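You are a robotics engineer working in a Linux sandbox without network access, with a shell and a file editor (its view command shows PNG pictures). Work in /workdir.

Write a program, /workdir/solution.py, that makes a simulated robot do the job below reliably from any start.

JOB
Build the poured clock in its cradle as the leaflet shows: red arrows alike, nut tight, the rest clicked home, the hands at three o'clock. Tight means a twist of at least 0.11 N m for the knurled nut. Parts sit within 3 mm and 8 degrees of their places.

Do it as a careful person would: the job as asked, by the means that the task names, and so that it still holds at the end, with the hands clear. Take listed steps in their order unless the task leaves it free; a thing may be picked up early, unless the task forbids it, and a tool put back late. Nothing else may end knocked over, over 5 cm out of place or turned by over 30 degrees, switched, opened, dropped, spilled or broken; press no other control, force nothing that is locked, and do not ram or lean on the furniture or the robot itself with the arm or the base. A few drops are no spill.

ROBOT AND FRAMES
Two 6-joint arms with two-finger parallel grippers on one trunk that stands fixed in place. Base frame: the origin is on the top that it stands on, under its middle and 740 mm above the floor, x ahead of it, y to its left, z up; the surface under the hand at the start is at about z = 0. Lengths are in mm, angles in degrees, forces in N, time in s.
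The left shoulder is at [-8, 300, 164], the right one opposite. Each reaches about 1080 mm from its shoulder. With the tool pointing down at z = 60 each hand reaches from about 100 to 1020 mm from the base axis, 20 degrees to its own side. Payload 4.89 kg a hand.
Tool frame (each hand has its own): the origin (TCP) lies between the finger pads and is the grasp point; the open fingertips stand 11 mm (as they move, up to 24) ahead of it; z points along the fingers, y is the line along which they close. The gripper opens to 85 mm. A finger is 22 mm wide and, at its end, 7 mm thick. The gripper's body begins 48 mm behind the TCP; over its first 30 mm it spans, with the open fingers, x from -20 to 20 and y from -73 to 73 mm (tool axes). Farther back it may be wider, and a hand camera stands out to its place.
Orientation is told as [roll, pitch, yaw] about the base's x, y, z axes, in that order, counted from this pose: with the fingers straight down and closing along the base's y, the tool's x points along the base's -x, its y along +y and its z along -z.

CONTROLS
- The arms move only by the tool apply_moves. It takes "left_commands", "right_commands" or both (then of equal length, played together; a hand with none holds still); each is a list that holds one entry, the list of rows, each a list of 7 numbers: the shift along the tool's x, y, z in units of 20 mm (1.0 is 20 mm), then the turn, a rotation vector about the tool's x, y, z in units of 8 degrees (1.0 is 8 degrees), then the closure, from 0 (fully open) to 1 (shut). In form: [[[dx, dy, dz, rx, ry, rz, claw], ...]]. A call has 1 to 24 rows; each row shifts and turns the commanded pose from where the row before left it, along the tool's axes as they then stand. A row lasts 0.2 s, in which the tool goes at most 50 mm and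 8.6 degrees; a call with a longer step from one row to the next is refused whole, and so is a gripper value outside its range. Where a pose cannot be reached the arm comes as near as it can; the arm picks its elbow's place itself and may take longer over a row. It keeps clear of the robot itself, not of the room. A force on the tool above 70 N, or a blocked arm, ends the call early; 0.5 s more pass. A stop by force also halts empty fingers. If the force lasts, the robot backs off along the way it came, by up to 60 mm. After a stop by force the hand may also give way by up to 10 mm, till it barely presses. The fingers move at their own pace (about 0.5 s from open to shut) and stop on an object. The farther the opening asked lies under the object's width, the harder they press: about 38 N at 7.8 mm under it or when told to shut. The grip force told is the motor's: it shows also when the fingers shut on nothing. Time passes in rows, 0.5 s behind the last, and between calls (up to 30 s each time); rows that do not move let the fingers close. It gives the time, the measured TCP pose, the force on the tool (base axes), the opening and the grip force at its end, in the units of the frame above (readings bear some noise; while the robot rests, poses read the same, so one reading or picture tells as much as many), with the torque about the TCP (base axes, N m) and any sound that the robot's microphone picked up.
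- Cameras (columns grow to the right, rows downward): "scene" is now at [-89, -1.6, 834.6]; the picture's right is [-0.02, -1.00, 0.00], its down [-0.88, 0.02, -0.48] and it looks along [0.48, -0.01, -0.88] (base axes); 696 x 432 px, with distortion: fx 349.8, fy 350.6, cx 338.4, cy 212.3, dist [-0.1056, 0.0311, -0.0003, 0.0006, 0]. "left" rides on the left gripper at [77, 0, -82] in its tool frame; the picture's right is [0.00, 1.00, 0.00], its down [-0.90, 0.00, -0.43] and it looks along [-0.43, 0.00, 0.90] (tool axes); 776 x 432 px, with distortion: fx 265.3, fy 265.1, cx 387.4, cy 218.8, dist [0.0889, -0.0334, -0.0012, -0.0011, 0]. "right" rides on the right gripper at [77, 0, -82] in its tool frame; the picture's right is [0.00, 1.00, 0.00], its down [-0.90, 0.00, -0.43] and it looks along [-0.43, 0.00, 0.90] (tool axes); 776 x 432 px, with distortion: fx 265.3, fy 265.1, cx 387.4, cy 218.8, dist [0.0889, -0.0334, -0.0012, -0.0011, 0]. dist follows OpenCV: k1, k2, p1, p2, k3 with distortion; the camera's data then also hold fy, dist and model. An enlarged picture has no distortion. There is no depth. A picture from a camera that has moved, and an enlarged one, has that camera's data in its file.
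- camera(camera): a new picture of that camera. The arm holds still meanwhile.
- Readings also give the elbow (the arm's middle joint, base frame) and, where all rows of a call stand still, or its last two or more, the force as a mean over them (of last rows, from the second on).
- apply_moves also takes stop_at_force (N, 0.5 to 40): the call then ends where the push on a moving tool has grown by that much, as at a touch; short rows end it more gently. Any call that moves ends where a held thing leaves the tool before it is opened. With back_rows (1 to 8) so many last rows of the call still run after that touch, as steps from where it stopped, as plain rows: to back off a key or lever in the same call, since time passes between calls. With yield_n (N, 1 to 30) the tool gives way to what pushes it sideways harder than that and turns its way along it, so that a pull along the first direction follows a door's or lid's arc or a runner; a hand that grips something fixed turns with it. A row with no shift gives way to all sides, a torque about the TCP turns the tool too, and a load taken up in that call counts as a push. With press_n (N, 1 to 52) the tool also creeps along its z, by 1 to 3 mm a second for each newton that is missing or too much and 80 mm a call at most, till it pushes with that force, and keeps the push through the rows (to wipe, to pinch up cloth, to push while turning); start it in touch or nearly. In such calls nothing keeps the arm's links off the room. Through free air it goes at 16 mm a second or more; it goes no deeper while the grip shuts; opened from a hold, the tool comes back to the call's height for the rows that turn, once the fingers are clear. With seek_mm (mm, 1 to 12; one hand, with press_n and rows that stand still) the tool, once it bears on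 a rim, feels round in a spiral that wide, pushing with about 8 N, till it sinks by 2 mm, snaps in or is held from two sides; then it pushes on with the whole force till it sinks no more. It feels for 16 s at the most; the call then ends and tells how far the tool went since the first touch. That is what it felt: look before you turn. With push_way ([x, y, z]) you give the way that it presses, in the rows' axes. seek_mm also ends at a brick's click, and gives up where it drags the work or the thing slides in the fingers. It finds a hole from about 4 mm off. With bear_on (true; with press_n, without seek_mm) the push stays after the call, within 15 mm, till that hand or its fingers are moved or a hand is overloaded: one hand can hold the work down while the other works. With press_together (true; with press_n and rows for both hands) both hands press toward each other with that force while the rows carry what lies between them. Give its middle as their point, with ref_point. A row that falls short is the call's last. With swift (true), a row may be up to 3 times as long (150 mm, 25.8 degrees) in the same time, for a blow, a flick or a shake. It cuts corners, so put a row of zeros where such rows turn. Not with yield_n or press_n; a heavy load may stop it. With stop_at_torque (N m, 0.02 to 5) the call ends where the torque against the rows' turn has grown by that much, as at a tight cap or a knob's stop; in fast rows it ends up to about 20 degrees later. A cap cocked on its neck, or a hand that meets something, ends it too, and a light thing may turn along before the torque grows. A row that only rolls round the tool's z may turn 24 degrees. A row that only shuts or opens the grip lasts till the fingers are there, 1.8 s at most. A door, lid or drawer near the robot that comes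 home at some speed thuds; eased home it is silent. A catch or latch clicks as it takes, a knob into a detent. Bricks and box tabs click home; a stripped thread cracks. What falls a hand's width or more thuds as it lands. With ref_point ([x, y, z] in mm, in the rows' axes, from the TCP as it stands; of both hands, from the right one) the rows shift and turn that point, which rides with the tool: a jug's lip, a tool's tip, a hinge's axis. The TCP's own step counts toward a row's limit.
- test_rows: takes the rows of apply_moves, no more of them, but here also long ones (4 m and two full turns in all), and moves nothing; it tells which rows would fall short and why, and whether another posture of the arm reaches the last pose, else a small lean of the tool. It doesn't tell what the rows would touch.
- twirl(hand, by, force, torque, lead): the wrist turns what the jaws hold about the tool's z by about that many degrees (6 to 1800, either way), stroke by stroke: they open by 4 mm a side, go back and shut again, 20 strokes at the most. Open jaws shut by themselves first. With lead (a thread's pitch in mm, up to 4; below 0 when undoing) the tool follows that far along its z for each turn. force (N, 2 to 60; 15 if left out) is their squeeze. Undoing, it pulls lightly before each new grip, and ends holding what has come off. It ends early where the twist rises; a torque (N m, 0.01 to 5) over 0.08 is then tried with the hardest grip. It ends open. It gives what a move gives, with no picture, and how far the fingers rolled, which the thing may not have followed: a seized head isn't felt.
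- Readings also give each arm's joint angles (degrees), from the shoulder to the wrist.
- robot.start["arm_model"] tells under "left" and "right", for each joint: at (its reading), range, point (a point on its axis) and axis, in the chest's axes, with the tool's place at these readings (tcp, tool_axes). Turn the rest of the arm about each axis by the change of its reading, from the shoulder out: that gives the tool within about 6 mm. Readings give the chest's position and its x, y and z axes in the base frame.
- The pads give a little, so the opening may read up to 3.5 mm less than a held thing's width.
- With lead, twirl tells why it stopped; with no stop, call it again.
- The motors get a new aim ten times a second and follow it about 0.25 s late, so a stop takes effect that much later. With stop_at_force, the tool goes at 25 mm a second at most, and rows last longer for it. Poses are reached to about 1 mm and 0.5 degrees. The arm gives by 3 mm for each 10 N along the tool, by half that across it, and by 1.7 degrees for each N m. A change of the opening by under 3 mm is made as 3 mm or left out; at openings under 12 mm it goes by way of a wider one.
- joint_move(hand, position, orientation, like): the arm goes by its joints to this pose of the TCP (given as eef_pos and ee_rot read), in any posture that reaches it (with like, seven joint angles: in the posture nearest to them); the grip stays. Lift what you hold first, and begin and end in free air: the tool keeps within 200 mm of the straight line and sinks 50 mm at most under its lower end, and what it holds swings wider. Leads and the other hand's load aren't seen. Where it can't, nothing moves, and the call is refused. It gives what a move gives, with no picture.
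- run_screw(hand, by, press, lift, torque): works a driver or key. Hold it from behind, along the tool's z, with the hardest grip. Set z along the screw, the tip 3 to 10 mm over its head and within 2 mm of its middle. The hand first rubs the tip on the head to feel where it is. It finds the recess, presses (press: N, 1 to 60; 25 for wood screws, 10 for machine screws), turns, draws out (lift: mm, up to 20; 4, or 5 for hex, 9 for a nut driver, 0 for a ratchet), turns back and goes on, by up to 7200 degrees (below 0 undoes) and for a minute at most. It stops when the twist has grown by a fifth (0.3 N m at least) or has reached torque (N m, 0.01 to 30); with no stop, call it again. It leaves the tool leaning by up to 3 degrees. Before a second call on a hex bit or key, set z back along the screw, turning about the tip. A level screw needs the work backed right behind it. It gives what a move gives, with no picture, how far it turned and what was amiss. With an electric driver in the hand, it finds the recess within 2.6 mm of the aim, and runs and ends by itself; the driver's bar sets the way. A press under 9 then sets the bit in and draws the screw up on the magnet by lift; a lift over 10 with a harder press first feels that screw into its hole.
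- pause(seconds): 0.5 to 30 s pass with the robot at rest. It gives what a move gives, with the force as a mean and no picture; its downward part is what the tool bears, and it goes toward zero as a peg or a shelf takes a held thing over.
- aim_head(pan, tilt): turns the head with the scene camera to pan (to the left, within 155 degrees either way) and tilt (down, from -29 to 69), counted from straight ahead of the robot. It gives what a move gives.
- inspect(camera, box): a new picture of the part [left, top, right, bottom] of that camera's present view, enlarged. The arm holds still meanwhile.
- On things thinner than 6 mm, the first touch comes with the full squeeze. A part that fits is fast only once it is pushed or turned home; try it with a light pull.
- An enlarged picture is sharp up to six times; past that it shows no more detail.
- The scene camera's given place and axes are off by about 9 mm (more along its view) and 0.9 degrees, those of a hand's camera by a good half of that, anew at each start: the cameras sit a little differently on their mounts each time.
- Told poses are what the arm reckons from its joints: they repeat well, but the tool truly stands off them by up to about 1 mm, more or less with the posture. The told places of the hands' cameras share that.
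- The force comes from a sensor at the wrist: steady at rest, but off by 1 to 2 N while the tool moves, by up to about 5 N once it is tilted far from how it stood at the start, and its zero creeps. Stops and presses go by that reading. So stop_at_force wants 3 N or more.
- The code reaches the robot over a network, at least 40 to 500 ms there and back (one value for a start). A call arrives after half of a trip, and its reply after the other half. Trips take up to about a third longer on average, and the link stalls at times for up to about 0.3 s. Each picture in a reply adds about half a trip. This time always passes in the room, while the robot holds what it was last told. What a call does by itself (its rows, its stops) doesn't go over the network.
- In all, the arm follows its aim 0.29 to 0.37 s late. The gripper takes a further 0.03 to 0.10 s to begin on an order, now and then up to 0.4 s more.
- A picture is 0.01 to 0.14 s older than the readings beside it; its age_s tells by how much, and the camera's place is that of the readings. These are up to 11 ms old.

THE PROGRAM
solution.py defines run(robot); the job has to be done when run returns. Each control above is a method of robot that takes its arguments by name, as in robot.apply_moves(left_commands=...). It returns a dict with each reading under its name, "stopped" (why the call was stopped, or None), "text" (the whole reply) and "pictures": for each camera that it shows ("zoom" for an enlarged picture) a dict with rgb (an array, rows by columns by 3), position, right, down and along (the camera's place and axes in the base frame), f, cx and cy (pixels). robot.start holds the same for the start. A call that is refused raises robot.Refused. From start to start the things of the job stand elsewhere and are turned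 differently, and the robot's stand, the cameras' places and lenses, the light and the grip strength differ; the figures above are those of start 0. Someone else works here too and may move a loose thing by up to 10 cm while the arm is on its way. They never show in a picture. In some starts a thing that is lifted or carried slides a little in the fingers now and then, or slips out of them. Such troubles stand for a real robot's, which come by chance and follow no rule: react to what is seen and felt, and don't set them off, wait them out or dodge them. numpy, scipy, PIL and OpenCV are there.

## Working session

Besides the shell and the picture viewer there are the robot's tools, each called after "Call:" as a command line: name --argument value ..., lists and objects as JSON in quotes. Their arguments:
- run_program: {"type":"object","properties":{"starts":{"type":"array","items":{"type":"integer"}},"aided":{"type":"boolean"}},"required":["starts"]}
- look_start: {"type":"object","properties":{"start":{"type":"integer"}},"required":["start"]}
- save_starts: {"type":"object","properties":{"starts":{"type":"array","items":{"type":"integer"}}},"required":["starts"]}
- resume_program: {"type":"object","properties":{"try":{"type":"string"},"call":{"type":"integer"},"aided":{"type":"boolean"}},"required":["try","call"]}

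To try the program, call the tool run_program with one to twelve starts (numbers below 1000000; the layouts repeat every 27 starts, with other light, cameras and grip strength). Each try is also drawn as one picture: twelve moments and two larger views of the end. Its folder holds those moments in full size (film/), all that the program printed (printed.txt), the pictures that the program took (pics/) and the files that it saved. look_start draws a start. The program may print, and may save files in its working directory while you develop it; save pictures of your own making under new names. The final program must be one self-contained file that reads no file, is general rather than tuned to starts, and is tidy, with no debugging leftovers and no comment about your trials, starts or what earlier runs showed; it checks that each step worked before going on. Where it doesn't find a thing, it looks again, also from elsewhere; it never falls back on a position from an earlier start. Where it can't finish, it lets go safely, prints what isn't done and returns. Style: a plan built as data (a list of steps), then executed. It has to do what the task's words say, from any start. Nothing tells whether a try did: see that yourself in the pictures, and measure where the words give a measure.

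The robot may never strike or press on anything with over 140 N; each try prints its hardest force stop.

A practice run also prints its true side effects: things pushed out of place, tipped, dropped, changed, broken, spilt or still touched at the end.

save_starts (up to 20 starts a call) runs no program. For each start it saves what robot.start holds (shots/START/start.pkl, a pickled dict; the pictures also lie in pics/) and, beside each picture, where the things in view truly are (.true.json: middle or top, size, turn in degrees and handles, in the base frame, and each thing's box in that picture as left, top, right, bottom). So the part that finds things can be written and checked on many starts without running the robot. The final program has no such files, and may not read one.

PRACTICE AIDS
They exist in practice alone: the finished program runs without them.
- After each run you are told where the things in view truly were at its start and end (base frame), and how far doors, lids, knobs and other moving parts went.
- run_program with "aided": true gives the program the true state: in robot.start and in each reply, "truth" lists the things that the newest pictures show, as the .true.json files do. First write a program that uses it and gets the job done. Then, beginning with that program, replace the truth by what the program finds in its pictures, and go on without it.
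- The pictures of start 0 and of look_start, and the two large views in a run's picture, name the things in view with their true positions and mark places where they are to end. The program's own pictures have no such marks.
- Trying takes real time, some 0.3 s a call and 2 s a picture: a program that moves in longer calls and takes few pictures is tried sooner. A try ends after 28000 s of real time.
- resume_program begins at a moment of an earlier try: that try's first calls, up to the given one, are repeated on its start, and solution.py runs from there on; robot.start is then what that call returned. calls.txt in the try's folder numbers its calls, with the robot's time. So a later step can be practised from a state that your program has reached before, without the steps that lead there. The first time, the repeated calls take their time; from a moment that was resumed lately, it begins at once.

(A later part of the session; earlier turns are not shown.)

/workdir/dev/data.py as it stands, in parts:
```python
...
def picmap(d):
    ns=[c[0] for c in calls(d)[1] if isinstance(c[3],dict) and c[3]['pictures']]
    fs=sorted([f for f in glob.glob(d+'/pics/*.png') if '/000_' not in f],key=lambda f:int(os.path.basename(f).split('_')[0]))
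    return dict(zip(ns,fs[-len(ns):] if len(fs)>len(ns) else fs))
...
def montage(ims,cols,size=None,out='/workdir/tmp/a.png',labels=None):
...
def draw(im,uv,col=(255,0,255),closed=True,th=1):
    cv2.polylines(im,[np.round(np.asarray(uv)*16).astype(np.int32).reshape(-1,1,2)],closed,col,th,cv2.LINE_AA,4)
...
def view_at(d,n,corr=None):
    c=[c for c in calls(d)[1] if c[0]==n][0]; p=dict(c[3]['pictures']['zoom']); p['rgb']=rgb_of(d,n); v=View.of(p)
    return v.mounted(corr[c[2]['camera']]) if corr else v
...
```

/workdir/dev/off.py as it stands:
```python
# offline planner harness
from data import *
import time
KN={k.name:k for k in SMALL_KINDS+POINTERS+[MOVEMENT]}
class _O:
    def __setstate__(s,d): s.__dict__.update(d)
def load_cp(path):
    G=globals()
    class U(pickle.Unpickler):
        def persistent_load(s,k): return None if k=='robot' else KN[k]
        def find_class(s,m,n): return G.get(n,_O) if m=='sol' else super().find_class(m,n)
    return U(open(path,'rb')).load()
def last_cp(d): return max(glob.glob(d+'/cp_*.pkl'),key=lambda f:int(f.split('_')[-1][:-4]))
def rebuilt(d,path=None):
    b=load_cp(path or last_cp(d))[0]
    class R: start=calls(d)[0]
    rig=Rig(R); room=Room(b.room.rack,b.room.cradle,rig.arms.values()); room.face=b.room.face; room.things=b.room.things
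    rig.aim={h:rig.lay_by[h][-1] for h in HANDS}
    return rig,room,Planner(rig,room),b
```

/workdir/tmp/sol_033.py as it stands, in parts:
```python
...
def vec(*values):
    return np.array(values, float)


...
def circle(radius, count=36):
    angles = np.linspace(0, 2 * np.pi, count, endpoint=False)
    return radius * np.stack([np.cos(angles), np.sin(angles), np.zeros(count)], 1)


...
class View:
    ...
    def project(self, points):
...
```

```bash
cd /workdir; cp tmp/sol_033.py solution.py; cat > tmp/a.py <<'EOF'
from off import *
d='/workdir/runs/033_start78'; b=load_cp(last_cp(d))[0]
pm=picmap(d); ims=[]; ns=[n for n in pm if n>352][:12:2]
for n in ns:
    v=view_at(d,n,b.rig.correction); im=v.rgb.copy()
    for z in (0,60): draw(im,v.project(vec(399,266,z)+circle(50)))
    ims.append(im)
montage(ims,3,(480,267),labels=ns)
EOF
dev/py ../tmp/a.py
```

```text
(no output)
```

View /workdir/tmp/a.png

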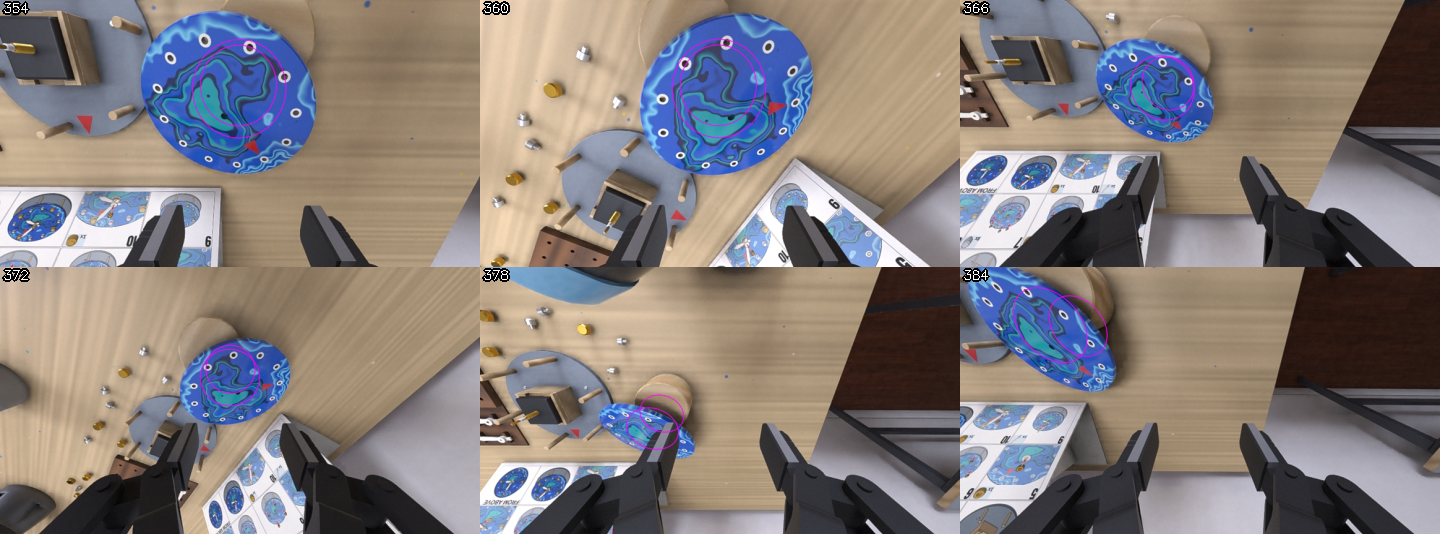

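```bash
cd /workdir; wc -l src/*; ls runs | tail -30
```

```text
    32 src/00_head.py
    18 src/05_const.py
   113 src/10_geom.py
    94 src/15_arm.py
    68 src/20_parts.py
   181 src/25_room.py
    50 src/26_hand.py
    66 src/30_view.py
    79 src/32_fit.py
   151 src/33_outline.py
   106 src/34_find.py
   269 src/35_spot.py
   228 src/40_rig.py
   263 src/45_scout.py
   323 src/50_plan.py
   265 src/55_handle.py
   133 src/58_face.py
   241 src/60_build.py
  2680 total
029_start58
029_start59
029_start60
029_start61
029_start62
029_start63
029_start67
029_start72
029_start75
030_start62
031_start62
032_start64
032_start65
032_start66
032_start68
032_start69
032_start70
033_start71
033_start73
033_start74
033_start76
033_start77
033_start78
033_start80
033_start82
033_start91
033_start92
033_start95
033_start97
034_start78
```

```bash
cd /workdir; cat src/00_head.py src/05_const.py src/10_geom.py src/15_arm.py src/20_parts.py src/25_room.py src/26_hand.py
```

```text
"""Builds the poured clock in its cradle with two arms and their hand cameras.

Lengths are in mm, angles in degrees, forces in N; positions are in the base frame unless told otherwise.
"""
import heapq
import re
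from contextlib import suppress
from copy import copy
from dataclasses import dataclass, replace
from functools import lru_cache
from itertools import count as counter, islice, product

import cv2
import numpy as np
from scipy.optimize import least_squares
from scipy.spatial.distance import cdist
from scipy.spatial.transform import Rotation

HANDS = ("left", "right")
OTHER = {"left": "right", "right": "left"}
SIDE = {"left": 1.0, "right": -1.0}
UP = np.array([0.0, 0.0, 1.0])


class Trouble(Exception):
    """Something did not work; the step may be tried again."""


class Lost(Trouble):
    """A part has left the fingers."""


FULL_GAP = 85.2
TRAVEL_HEIGHT = 145.0

RACK_TOP = 14.0
RACK_HOLE_RADIUS = 3.8
RACK_HOLES = np.array([(x, y, 0.0) for x in (-40, 0, 40) for y in (-60, -20, 20, 60)])


PEG = 7.0
FACE_RADIUS, FACE_THICKNESS, FACE_TOP = 100.0, 9.0, 69.0
RING_RADIUS, SOCKET_RADIUS = 5.7, 3.2
SOCKETS = 80.0 * np.array([(np.cos(a), -np.sin(a), 0.0) for a in np.radians(np.arange(0, 360, 30))])


PLATE_RADIUS, PLATE_TOP, NEST_FLOOR, NEST_TOP = 103.8, 9.0, 44.0, 50.0
PAD = 22.0
CLOCK_ZONE = 125.0
LEAFLET_HALF = 210.0
# ---------------------------------------------------------------- geometry

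def vec(*values):
    return np.array(values, float)


def norm(v):
    return float(np.linalg.norm(v))


def unit(v):
    return np.asarray(v, float) / np.linalg.norm(v)


def at_height(p, z):
    return vec(p[0], p[1], z)


def apart(a, b):
    """Distance as seen from above."""
    return float(np.hypot(a[0] - b[0], a[1] - b[1]))


def heading(angle):
    return vec(np.cos(np.radians(angle)), np.sin(np.radians(angle)), 0.0)


def bearing(v):
    return float(np.degrees(np.arctan2(v[1], v[0])))


def wrap(angle, period=360.0):
    return (angle + period / 2) % period - period / 2


def turn(axis, angle):
    return Rotation.from_rotvec(unit(axis) * np.radians(angle)).as_matrix()


def turn_between(a, b):
    """The rotation vector (degrees, in the axes of a) that takes frame a to frame b."""
    return Rotation.from_matrix(a.T @ b).as_rotvec(degrees=True)


def angle_about(axis, a, b):
    a, b = a - axis * (a @ axis), b - axis * (b @ axis)
    return float(np.degrees(np.arctan2(np.cross(a, b) @ axis, a @ b)))


def lean_of(axis):
    """Angle between a direction and straight up."""
    return float(np.degrees(np.arccos(np.clip(axis[2], -1, 1))))


def tool_down(yaw):
    """Tool axes with the fingers straight down and the hand camera looking towards yaw."""
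    return turn(UP, yaw) @ np.diag([-1.0, 1.0, -1.0])


def tool_axes(yaw, pitch=0.0):
    """As tool_down, with the gripper's body leaning towards yaw by pitch (away from it if negative)."""
    return turn(heading(yaw + 90), pitch) @ tool_down(yaw)


def lean_and_yaw(axes):
    """Splits tool axes into a rotation vector that leans the tool and the yaw before leaning."""
    back = -axes[:, 2]
    lean = unit(np.cross(UP, back) + 1e-9 * heading(0)) * lean_of(back)
    return lean, bearing(-Rotation.from_rotvec(-lean, degrees=True).apply(axes[:, 0]))


@dataclass
class Pose:
    p: np.ndarray
    R: np.ndarray

    def to_base(self, local):
        return np.asarray(local, float) @ self.R.T + self.p

    def to_local(self, points):
        return (np.asarray(points, float) - self.p) @ self.R

    def shifted(self, shift):
        return Pose(self.p + shift, self.R)

    def turned(self, rotation, about):
        return Pose(about + rotation @ (self.p - about), rotation @ self.R)

    @property
    def yaw(self):
        return bearing(self.R[:, 0])


def flat_pose(centre, yaw):
    return Pose(np.asarray(centre, float), turn(UP, yaw))


def holding(local, point, axes):
    """The tool pose with these axes that puts a point of the tool on a point of the room."""
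    return Pose(point - axes @ local, axes)


def between(start, end, share):
    change = Rotation.from_rotvec(turn_between(start.R, end.R) * share, degrees=True)
    return Pose(start.p + (end.p - start.p) * share, start.R @ change.as_matrix())


def nearest_on(path, pose):
    """The pose on a path's last stretches that lies nearest to a pose."""
    poses = [between(a, b, share) for a, b in zip(path[-4:], path[-4:][1:]) for share in np.linspace(0, 1, 41)]
    return min(poses, key=lambda on: norm(on.p - pose.p) + norm(turn_between(on.R, pose.R)))


# ---------------------------------------------------------------- arms

def gap_between(points, radii, others, other_radii):
    """The least distance between two sets of balls."""
    return float((cdist(points, others) - np.reshape(radii, (-1, 1)) - other_radii).min())


class Arm:
    """Kinematics of one arm, in the posture family that it starts in."""

    JOINTS = [0, 1, 3, 4, 5, 6]

    def __init__(self, model, chest):
        self.zero = np.array(model["at"])[self.JOINTS]
        self.range = np.array(model["range"])[self.JOINTS]
        self.points = chest.to_base(np.array(model["point"])[self.JOINTS])
        self.axes = np.array([unit(a) for a in np.array(model["axis"])[self.JOINTS] @ chest.R.T])
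        self.tool = Pose(chest.to_base(model["tcp"]), chest.R @ np.array(model["tool_axes"]).T)
        self.base = self.points[0]
        a6, a7 = self.axes[4], self.axes[5]
        along = np.linalg.lstsq(np.stack([a6, -a7], 1), self.points[5] - self.points[4], rcond=None)[0][0]
        self.wrist = self.points[4] + along * a6
        self.wrist_in_tool = self.tool.to_local(self.wrist)
        self.wrist_offset = along
        self.flip = np.sign(np.cross(self.axes[3], a7) @ a6)
        self.links = self.model_links()

    def solve(self, pose):
        """Joint angles for a tool pose, or None where it is out of reach."""
        a1, a2, a4, a5, a6, a7 = self.axes
        wrist = pose.to_base(self.wrist_in_tool)
        reach, offset = apart(wrist, self.base), (self.wrist - self.base) @ a2
        if reach < abs(offset) + 5:
            return None
        ahead = np.cross(a2, UP)
        now = np.arcsin(offset / reach) - np.arcsin(offset / apart(self.wrist, self.base))
        swing = bearing(wrist - self.base) - bearing(self.wrist - self.base) - np.degrees(now) * np.cross(ahead, a2)[2]
        undo = turn(UP, -swing)
        wrist = self.base + undo @ (wrist - self.base)
        spin = undo @ pose.R @ self.tool.R.T
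        cross = np.cross(a5, spin @ a7)
        if norm(cross) < 0.15:
            return None
        new6 = self.flip * unit(cross)
        flat = lambda v: v - a2 * (v @ a2)
        upper, fore = flat(self.points[2] - self.points[1]), flat(self.points[4] - self.points[2])
        goal = flat(wrist - self.wrist_offset * new6 - self.points[1])
        cosine = (goal @ goal - upper @ upper - fore @ fore) / (2 * norm(upper) * norm(fore))
        if abs(cosine) > 0.995:
            return None
        bend = np.degrees(np.arccos(cosine)) - angle_about(a4, upper, fore)
        lift = angle_about(a2, upper + turn(a4, bend) @ fore, goal)
        pitch = angle_about(a2, a6, new6)
        tip = angle_about(new6, turn(a2, pitch) @ a7, spin @ a7)
        roll = angle_about(spin @ a7, new6, spin @ a6)
        change = vec(swing * a1[2], lift, bend, (pitch - lift - bend) * (a5 @ a2), tip, roll)
        middle = self.range.mean(1)
        return middle + wrap(self.zero + change - middle)

    def room(self, pose):
        """Degrees left to the nearest joint limit; negative where the pose cannot be taken."""
        q = self.solve(pose)
        return -1.0 if q is None else float(np.minimum(q - self.range[:, 0], self.range[:, 1] - q).min())

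    def model_links(self):
        """Balls that fill the links, as rows of the link's number, the middle and the radius."""
        base, shoulder, elbow, forearm_end, wrist, flange = self.points
        out, on, down = unit(shoulder - base), unit(self.wrist - wrist), unit(flange - self.wrist)
        rods = [(1, base - 100 * UP, base + 20 * UP, 60), (2, shoulder - 100 * out, shoulder + 20 * out, 60),
                (2, shoulder, elbow + 131 * out, 50), (3, elbow + 20 * out, elbow + 140 * out, 55), (3, elbow, forearm_end, 38),
                (4, forearm_end - 20 * out, forearm_end + 120 * out, 40), (5, wrist - 10 * on, self.wrist, 40),
                (5, self.wrist - 20 * down, flange, 40)]
        return np.array([(link, *point, radius) for link, a, b, radius in rods
                         for point in np.linspace(a, b, int(norm(b - a) / 20) + 2)])

    def balls(self, pose):
        """The arm with its tool at a pose, as middles and radii of balls."""
        points, change = self.links[:, 1:4].copy(), self.solve(pose) - self.zero
        for i in (4, 3, 2, 1, 0):
            moved = self.links[:, 0] > i
            points[moved] = (points[moved] - self.points[i]) @ turn(self.axes[i], change[i]).T + self.points[i]
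        return points, self.links[:, 4]

    def leeway(self, pose):
        """How much farther than the robot demands the wrist and the hand stay from the links nearer to the shoulder."""
        (points, radii), link = self.balls(pose), self.links[:, 0]
        return min(gap_between(points[link <= 2], radii[link <= 2], points[link >= 4], radii[link >= 4]) - 46,
                   gap_between(points[link <= 3], radii[link <= 3], pose.to_base(hand_outline()), 0) - 20)

    def can_take(self, pose):
        """Whether a pose is in reach, with the arm not folded so far that it meets itself."""
        return self.room(pose) > 3 and self.leeway(pose) > 0


# ---------------------------------------------------------------- the parts

def circle(radius, count=36):
    angles = np.linspace(0, 2 * np.pi, count, endpoint=False)
    return radius * np.stack([np.cos(angles), np.sin(angles), np.zeros(count)], 1)


def lathe(*profile):
    return np.concatenate([circle(radius) + z * UP for radius, z in profile])


def slab(top, *edge):
    return np.array([(x, side * y, z) for x, y in edge for side in (-1, 1) for z in (0, top)], float)


@dataclass(eq=False)
class Kind:
    """A kind of part, upright as in the clock: convex pieces, and round edges as (radius, height, side they face)."""

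    name: str
    colour: str
    pieces: list
    rims: list
    width: float
    height: float
    tilts: tuple
    symmetry: int = 0
    count: int = 1

    @property
    def points(self):
        return np.concatenate(self.pieces)

    @property
    def middle(self):
        return (self.points.min(0) + self.points.max(0)) / 2

    @property
    def reach(self):
        return float(np.linalg.norm(self.points - self.middle, axis=1).max())


def marker(name, colour, radius, tilts, count):
    pieces = [lathe((radius, 0), (radius, 8.1), (radius - 1.4, 9.5)), lathe((3, 0), (3, -6), (2, -PEG))]
    rims = [(radius - 1.4, 9.5, 1), (radius, 0, -1), (2.5, 0.5 - PEG, -1)]
    return Kind(name, colour, pieces, rims, 2 * radius, 9.5, tilts, count=count)


def pointer(name, hole, tail, *blade):
    pieces = [lathe((8, 0), (8, 6.5)), slab(2, *blade), slab(2, (-18, tail), (0, tail))]
    return Kind(name, "white", pieces, [(8, 6.5, 1), (hole, 6.5, 1)], 16, 6.5, (0,), symmetry=1)


SMALL = marker("small marker", "silver", 6.5, (90, 0, 180, 60), 8)
LARGE = marker("large marker", "gold", 9.0, (0, 90, 180, 45), 4)
NUT = Kind("nut", "gold", [lathe((9.8, 0), (9.8, 8))], [(4.2, 8, 1), (4.2, 0, -1)], 20, 8, (0, 90))
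WASHER = Kind("washer", "silver", [lathe((12, 0), (12, 3))], [(4.2, 3, 1), (12, 3, 1)], 24, 3, (0, 22, 38))
CAP = Kind("cap", "gold", [lathe((6, 0), (6, 6), (5.5, 7.6), (4.2, 8.9), (2.2, 9.7), (0.1, 10))], [(1.8, 0, -1), (6, 0, -1)], 12, 10, (0, 90, 180))
HOUR_HAND = pointer("hour hand", 2.8, 4.0, (0, 3.3), (35, 7.5), (50, 0.6))
MINUTE_HAND = pointer("minute hand", 1.8, 3.6, (0, 3.2), (50, 5.5), (70, 0.8))
MOVEMENT = Kind("movement", "black", [slab(16, (-28, 27), (-27, 28), (27, 28), (28, 27)), lathe((3.9, 16), (3.9, 38)),
                                      lathe((2.6, 38), (2.6, 45)), lathe((1.7, 45), (1.7, 56.5))], [], 56, 16, (0, 90, 123), symmetry=4)
STRANGER = Kind("other kit's cap", "gold", [lathe((8, 0), (8, 7), (7.3, 9), (5.6, 10.6), (3, 11.6), (0.1, 12))], [], 16, 12, (0,))
MARKERS, POINTERS = [SMALL, LARGE], [HOUR_HAND, MINUTE_HAND]
SMALL_KINDS = [*MARKERS, NUT, WASHER, CAP, STRANGER]
KIT = [MOVEMENT, WASHER, NUT, *MARKERS, *POINTERS, CAP]


# ---------------------------------------------------------------- the room

@dataclass(eq=False)
class Solid:
    """A prism along its frame's z: a box of these half sizes, widened all round by a radius."""

    pose: Pose
    half: np.ndarray
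    radius: float = 0.0

    @classmethod
    def box(cls, frame, *spans):
        spans = np.array(spans, float)
        return cls(Pose(frame.to_base(spans.mean(1)), frame.R), np.ptp(spans, axis=1) / 2)

    @classmethod
    def rod(cls, frame, x, y, radius, *span):
        return replace(cls.box(frame, (x, x), (y, y), span), radius=radius)

    @classmethod
    def round(cls, frame, piece):
        """The solid round a convex piece of a part."""
        low, high = piece.min(0), piece.max(0)
        if len(piece) >= len(circle(1)):
            return cls.rod(frame, 0, 0, high[0], low[2], high[2])
        return cls.box(frame, *zip(low, high))

    @property
    def top(self):
        return self.pose.p[2] + self.half[2]

    @property
    def corners(self):
        corners = np.array(list(product((-1, 1), repeat=3))) * self.half
        return self.pose.to_base((corners[:, None] + circle(self.radius, 16)).reshape(-1, 3))

    def distance(self, points):
        x, y, z = np.moveaxis(np.abs(self.pose.to_local(points)) - self.half, -1, 0)
        flat = np.hypot(np.maximum(x, 0), np.maximum(y, 0)) + np.minimum(np.maximum(x, y), 0) - self.radius
        return np.hypot(np.maximum(flat, 0), np.maximum(z, 0)) + np.minimum(np.maximum(flat, z), 0)


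def clearance(solids, points):
    """For each point, the distance to the nearest solid."""
    least = np.full(np.shape(points)[:-1], 1000.0)
    for solid in solids:
        least = np.minimum(least, solid.distance(points))
    return least


def clearances(solids, points, shifts, most=6.0):
    """For each shift of a cloud of points, its distance to the nearest solid, as far as that is under most."""
    middle = shifts.mean(0)
    spread, least = np.linalg.norm(shifts - middle, axis=1).max(), np.full(len(shifts), most)
    for solid in solids:
        close = points[solid.distance(points + middle) < spread + most]
        least = np.minimum(least, solid.distance(shifts[:, None] + close).min(1, initial=most))
    return least


def swept(solids, points, shift=0 * UP):
    """The least distance from any solid of points that are moved along a straight line."""
    return clearances(solids, points, np.linspace(0 * UP, shift, int(norm(shift) / 6) + 1)).min()


@dataclass(eq=False)
class Thing:
    """A loose part as last seen."""

    kind: Kind
    pose: Pose
    fit: float = 0.0
    sure: bool = False

    @property
    def middle(self):
        return self.pose.to_base(self.kind.middle)

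    @property
    def tilt(self):
        return lean_of(self.pose.R[:, 2])

    @property
    def foot(self):
        return float(self.pose.to_base(self.kind.points)[:, 2].min())

    @property
    def solids(self):
        return [Solid.round(self.pose, piece) for piece in self.kind.pieces]


def leaflet_at(foot, half_width):
    """The space that a leaflet takes up as it leans back from the middle of its foot."""
    return Solid.box(Pose(foot.p, foot.R @ turn(heading(90), 36)), (-4, 200), (-half_width, half_width), (0, 330))


class Room:
    """What stands on the table: floors that parts may lie on, walls that they may not, and the parts."""

    def __init__(self, rack, cradle, arms):
        rack, here = Pose(at_height(rack.p, 0), rack.R), flat_pose(np.zeros(3), 0)
        self.rack, self.cradle = rack, cradle
        self.face = None
        self.things = []
        self.table = Solid.box(here, (-2000, 2000), (-2000, 2000), (-50, 0))
        self.bars = [Solid.box(rack, (x - 14, x + 14), (y - 4, y + 4), (0, 12))
                     for x, y in ((95, 50), (95, 8), (145, 50), (145, -9.5), (95, -55))]
        self.stands = [Solid.box(rack, (-60, 60), (-80, 80), (0, RACK_TOP)), Solid.box(rack, (60, 170), (-75, 75), (0, 4)),
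                       Solid.box(rack, (-60, 0), (-175, -80), (0, 4)), Solid.rod(cradle, 0, 0, PLATE_RADIUS, 0, PLATE_TOP)]
        self.leaflet = leaflet_at(flat_pose(cradle.to_base(vec(160, 0, 0)), cradle.yaw), 330)
        self.other_leaflet = leaflet_at(flat_pose(cradle.to_base(vec(180, -900, 0)), cradle.yaw), 255)
        self.robot = [Solid.rod(here, 0, 0, 52, 0, 900)] + [Solid.rod(here, *arm.base[:2], 77, 0, 200) for arm in arms]
        nest = ((-34, -16), NEST_TOP), ((-16, 16), NEST_FLOOR), ((16, 34), NEST_TOP)
        self.cradle_parts = ([Solid.box(cradle, (-34, 34), span, (0, top)) for span, top in nest]
                             + [Solid.rod(cradle, *89 * heading(angle)[:2], 5, 0, 60) for angle in range(-15, 345, 60)]
                             + [Solid.rod(cradle, -30, y, 3.5, 0, 12) for y in (-62, 62)])
        self.drying_block = []
        self.fitted = []

    @property
    def disc(self):
        return [Solid.rod(self.face, 0, 0, FACE_RADIUS, -FACE_THICKNESS, 0)] if self.face else []

    @property
    def floors(self):
        """Highest first."""
        return sorted([self.table, *self.stands, *self.bars, *self.disc], key=lambda solid: -solid.top)

    @property
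    def walls(self):
        fitted = [solid for thing in self.fitted for solid in thing.solids]
        return [*self.tall, *self.robot, *self.cradle_parts, *self.drying_block, *self.disc, *fitted]

    @property
    def tall(self):
        return [self.leaflet, self.other_leaflet]

    def shift_face(self, face):
        """Notes that the face has moved a little with the markers in it."""
        for marker in (thing for thing in self.fitted if thing.kind in MARKERS):
            marker.pose = Pose(face.to_base(self.face.to_local(marker.pose.p)), marker.pose.R)
        self.face = face

    def still_loose(self, kinds):
        """Those of some kinds of which not all parts are in the clock yet."""
        return [kind for kind in kinds if sum(thing.kind is kind for thing in self.fitted) < kind.count]

    @property
    def complete(self):
        """Whether every part of the kit has been seen or fitted."""
        return all(sum(thing.kind is kind for thing in self.things + self.fitted) >= kind.count for kind in KIT)

    def within(self, point):
        """Whether a point lies in the part of the table where the job's parts can be."""
        x, y, _ = self.cradle.to_local(point)
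        return point[0] > -90 and x < 260 and -600 < y < 480

    def forget(self, thing):
        """Takes off the list whatever is noted at a part's place."""
        self.things = [other for other in self.things if norm(other.middle - thing.middle) > 8]

    def add(self, thing):
        self.forget(thing)
        self.things.append(thing)
        return thing

    def obstacles(self, but=None):
        return self.floors + self.walls + [solid for thing in self.things if thing is not but for solid in thing.solids]

    def level(self, point):
        """The height of the highest floor under a point, or just over it."""
        return next(floor.top for floor in self.floors
                    if floor.top < point[2] + 20 and floor.distance(at_height(point, floor.top - 0.5)) <= 0)

    def hidden(self, eye, points):
        """The share of some points that walls hide from an eye."""
        sights = points[:, None] + (eye - points)[:, None] * np.linspace(0.02, 0.8, 40)[:, None]
        walls = [wall for wall in self.walls if wall.distance(points[0]) < 200]
        return float(np.mean(clearance(walls, sights).min(1) < 0.5))


def tip_ahead(gap):
    """How far the fingertips stand ahead of the TCP; they swing on links 57.5 mm long."""
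    return float(np.sqrt(57.5 ** 2 - (gap / 2 - 5.7) ** 2) - 33)


def fingers(gap):
    """Boxes round both fingers as spans along the tool's axes."""
    tip, inner = tip_ahead(gap), gap / 2
    sections = [(PAD / 2, 7, 0, 7), (PAD / 2, 12.5, 7, 30), (14, 21, 30, 38), (14, 31, 38, 57), (19.5, 14, 38, 57)]
    return [((-width, width), sorted((side * inner, side * (inner + thickness))), (tip - back, tip - front))
            for width, thickness, front, back in sections for side in (-1, 1)]


def body(gap):
    """Boxes round the rest of the gripper, its camera and the wrist."""
    links = 63 + 10 * gap / FULL_GAP
    return [((-20, 20), sorted((side * 12, side * (gap / 2 + 40))), (-48, min(tip_ahead(gap) - 57, -40))) for side in (-1, 1)] + [
        ((-20, 20), (-links, links), (-95, -48)), ((-40, 40), (-42, 42), (-160, -75)), ((-58, -35), (-25, 25), (-118, -73)),
        ((35, 100), (-23, 23), (-125, -74)), ((-50, 50), (-50, 50), (-290, -160))]


def skin(boxes, spacing):
    """Points all over the surface of boxes."""
    points = []
    for spans in boxes:
        grid = np.stack(np.meshgrid(*[np.linspace(a, b, int((b - a) / spacing) + 2) for a, b in spans]), -1)
        outer = np.ones(grid.shape[:3], bool)
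        outer[1:-1, 1:-1, 1:-1] = False
        points.append(grid[outer])
    return np.concatenate(points)


@lru_cache(maxsize=None)
def hand_skin(gap, spacing):
    """Points all over a hand, closer together on the fingers."""
    return np.concatenate([skin(fingers(gap), spacing), skin(body(gap), 3 * spacing)])


@lru_cache(maxsize=None)
def hand_outline():
    """A few points on the open hand, without the wrist."""
    return skin(fingers(FULL_GAP / 2)[:2] + body(FULL_GAP)[:-1], 30)


@lru_cache(maxsize=None)
def finger_skin(gap, width):
    """Points all over the fingers before they shut on a part, and on their tips once they have."""
    return np.concatenate([skin(fingers(gap)[2:], 4), skin(fingers(gap)[:2] + fingers(width)[:2], 2.5)])
```

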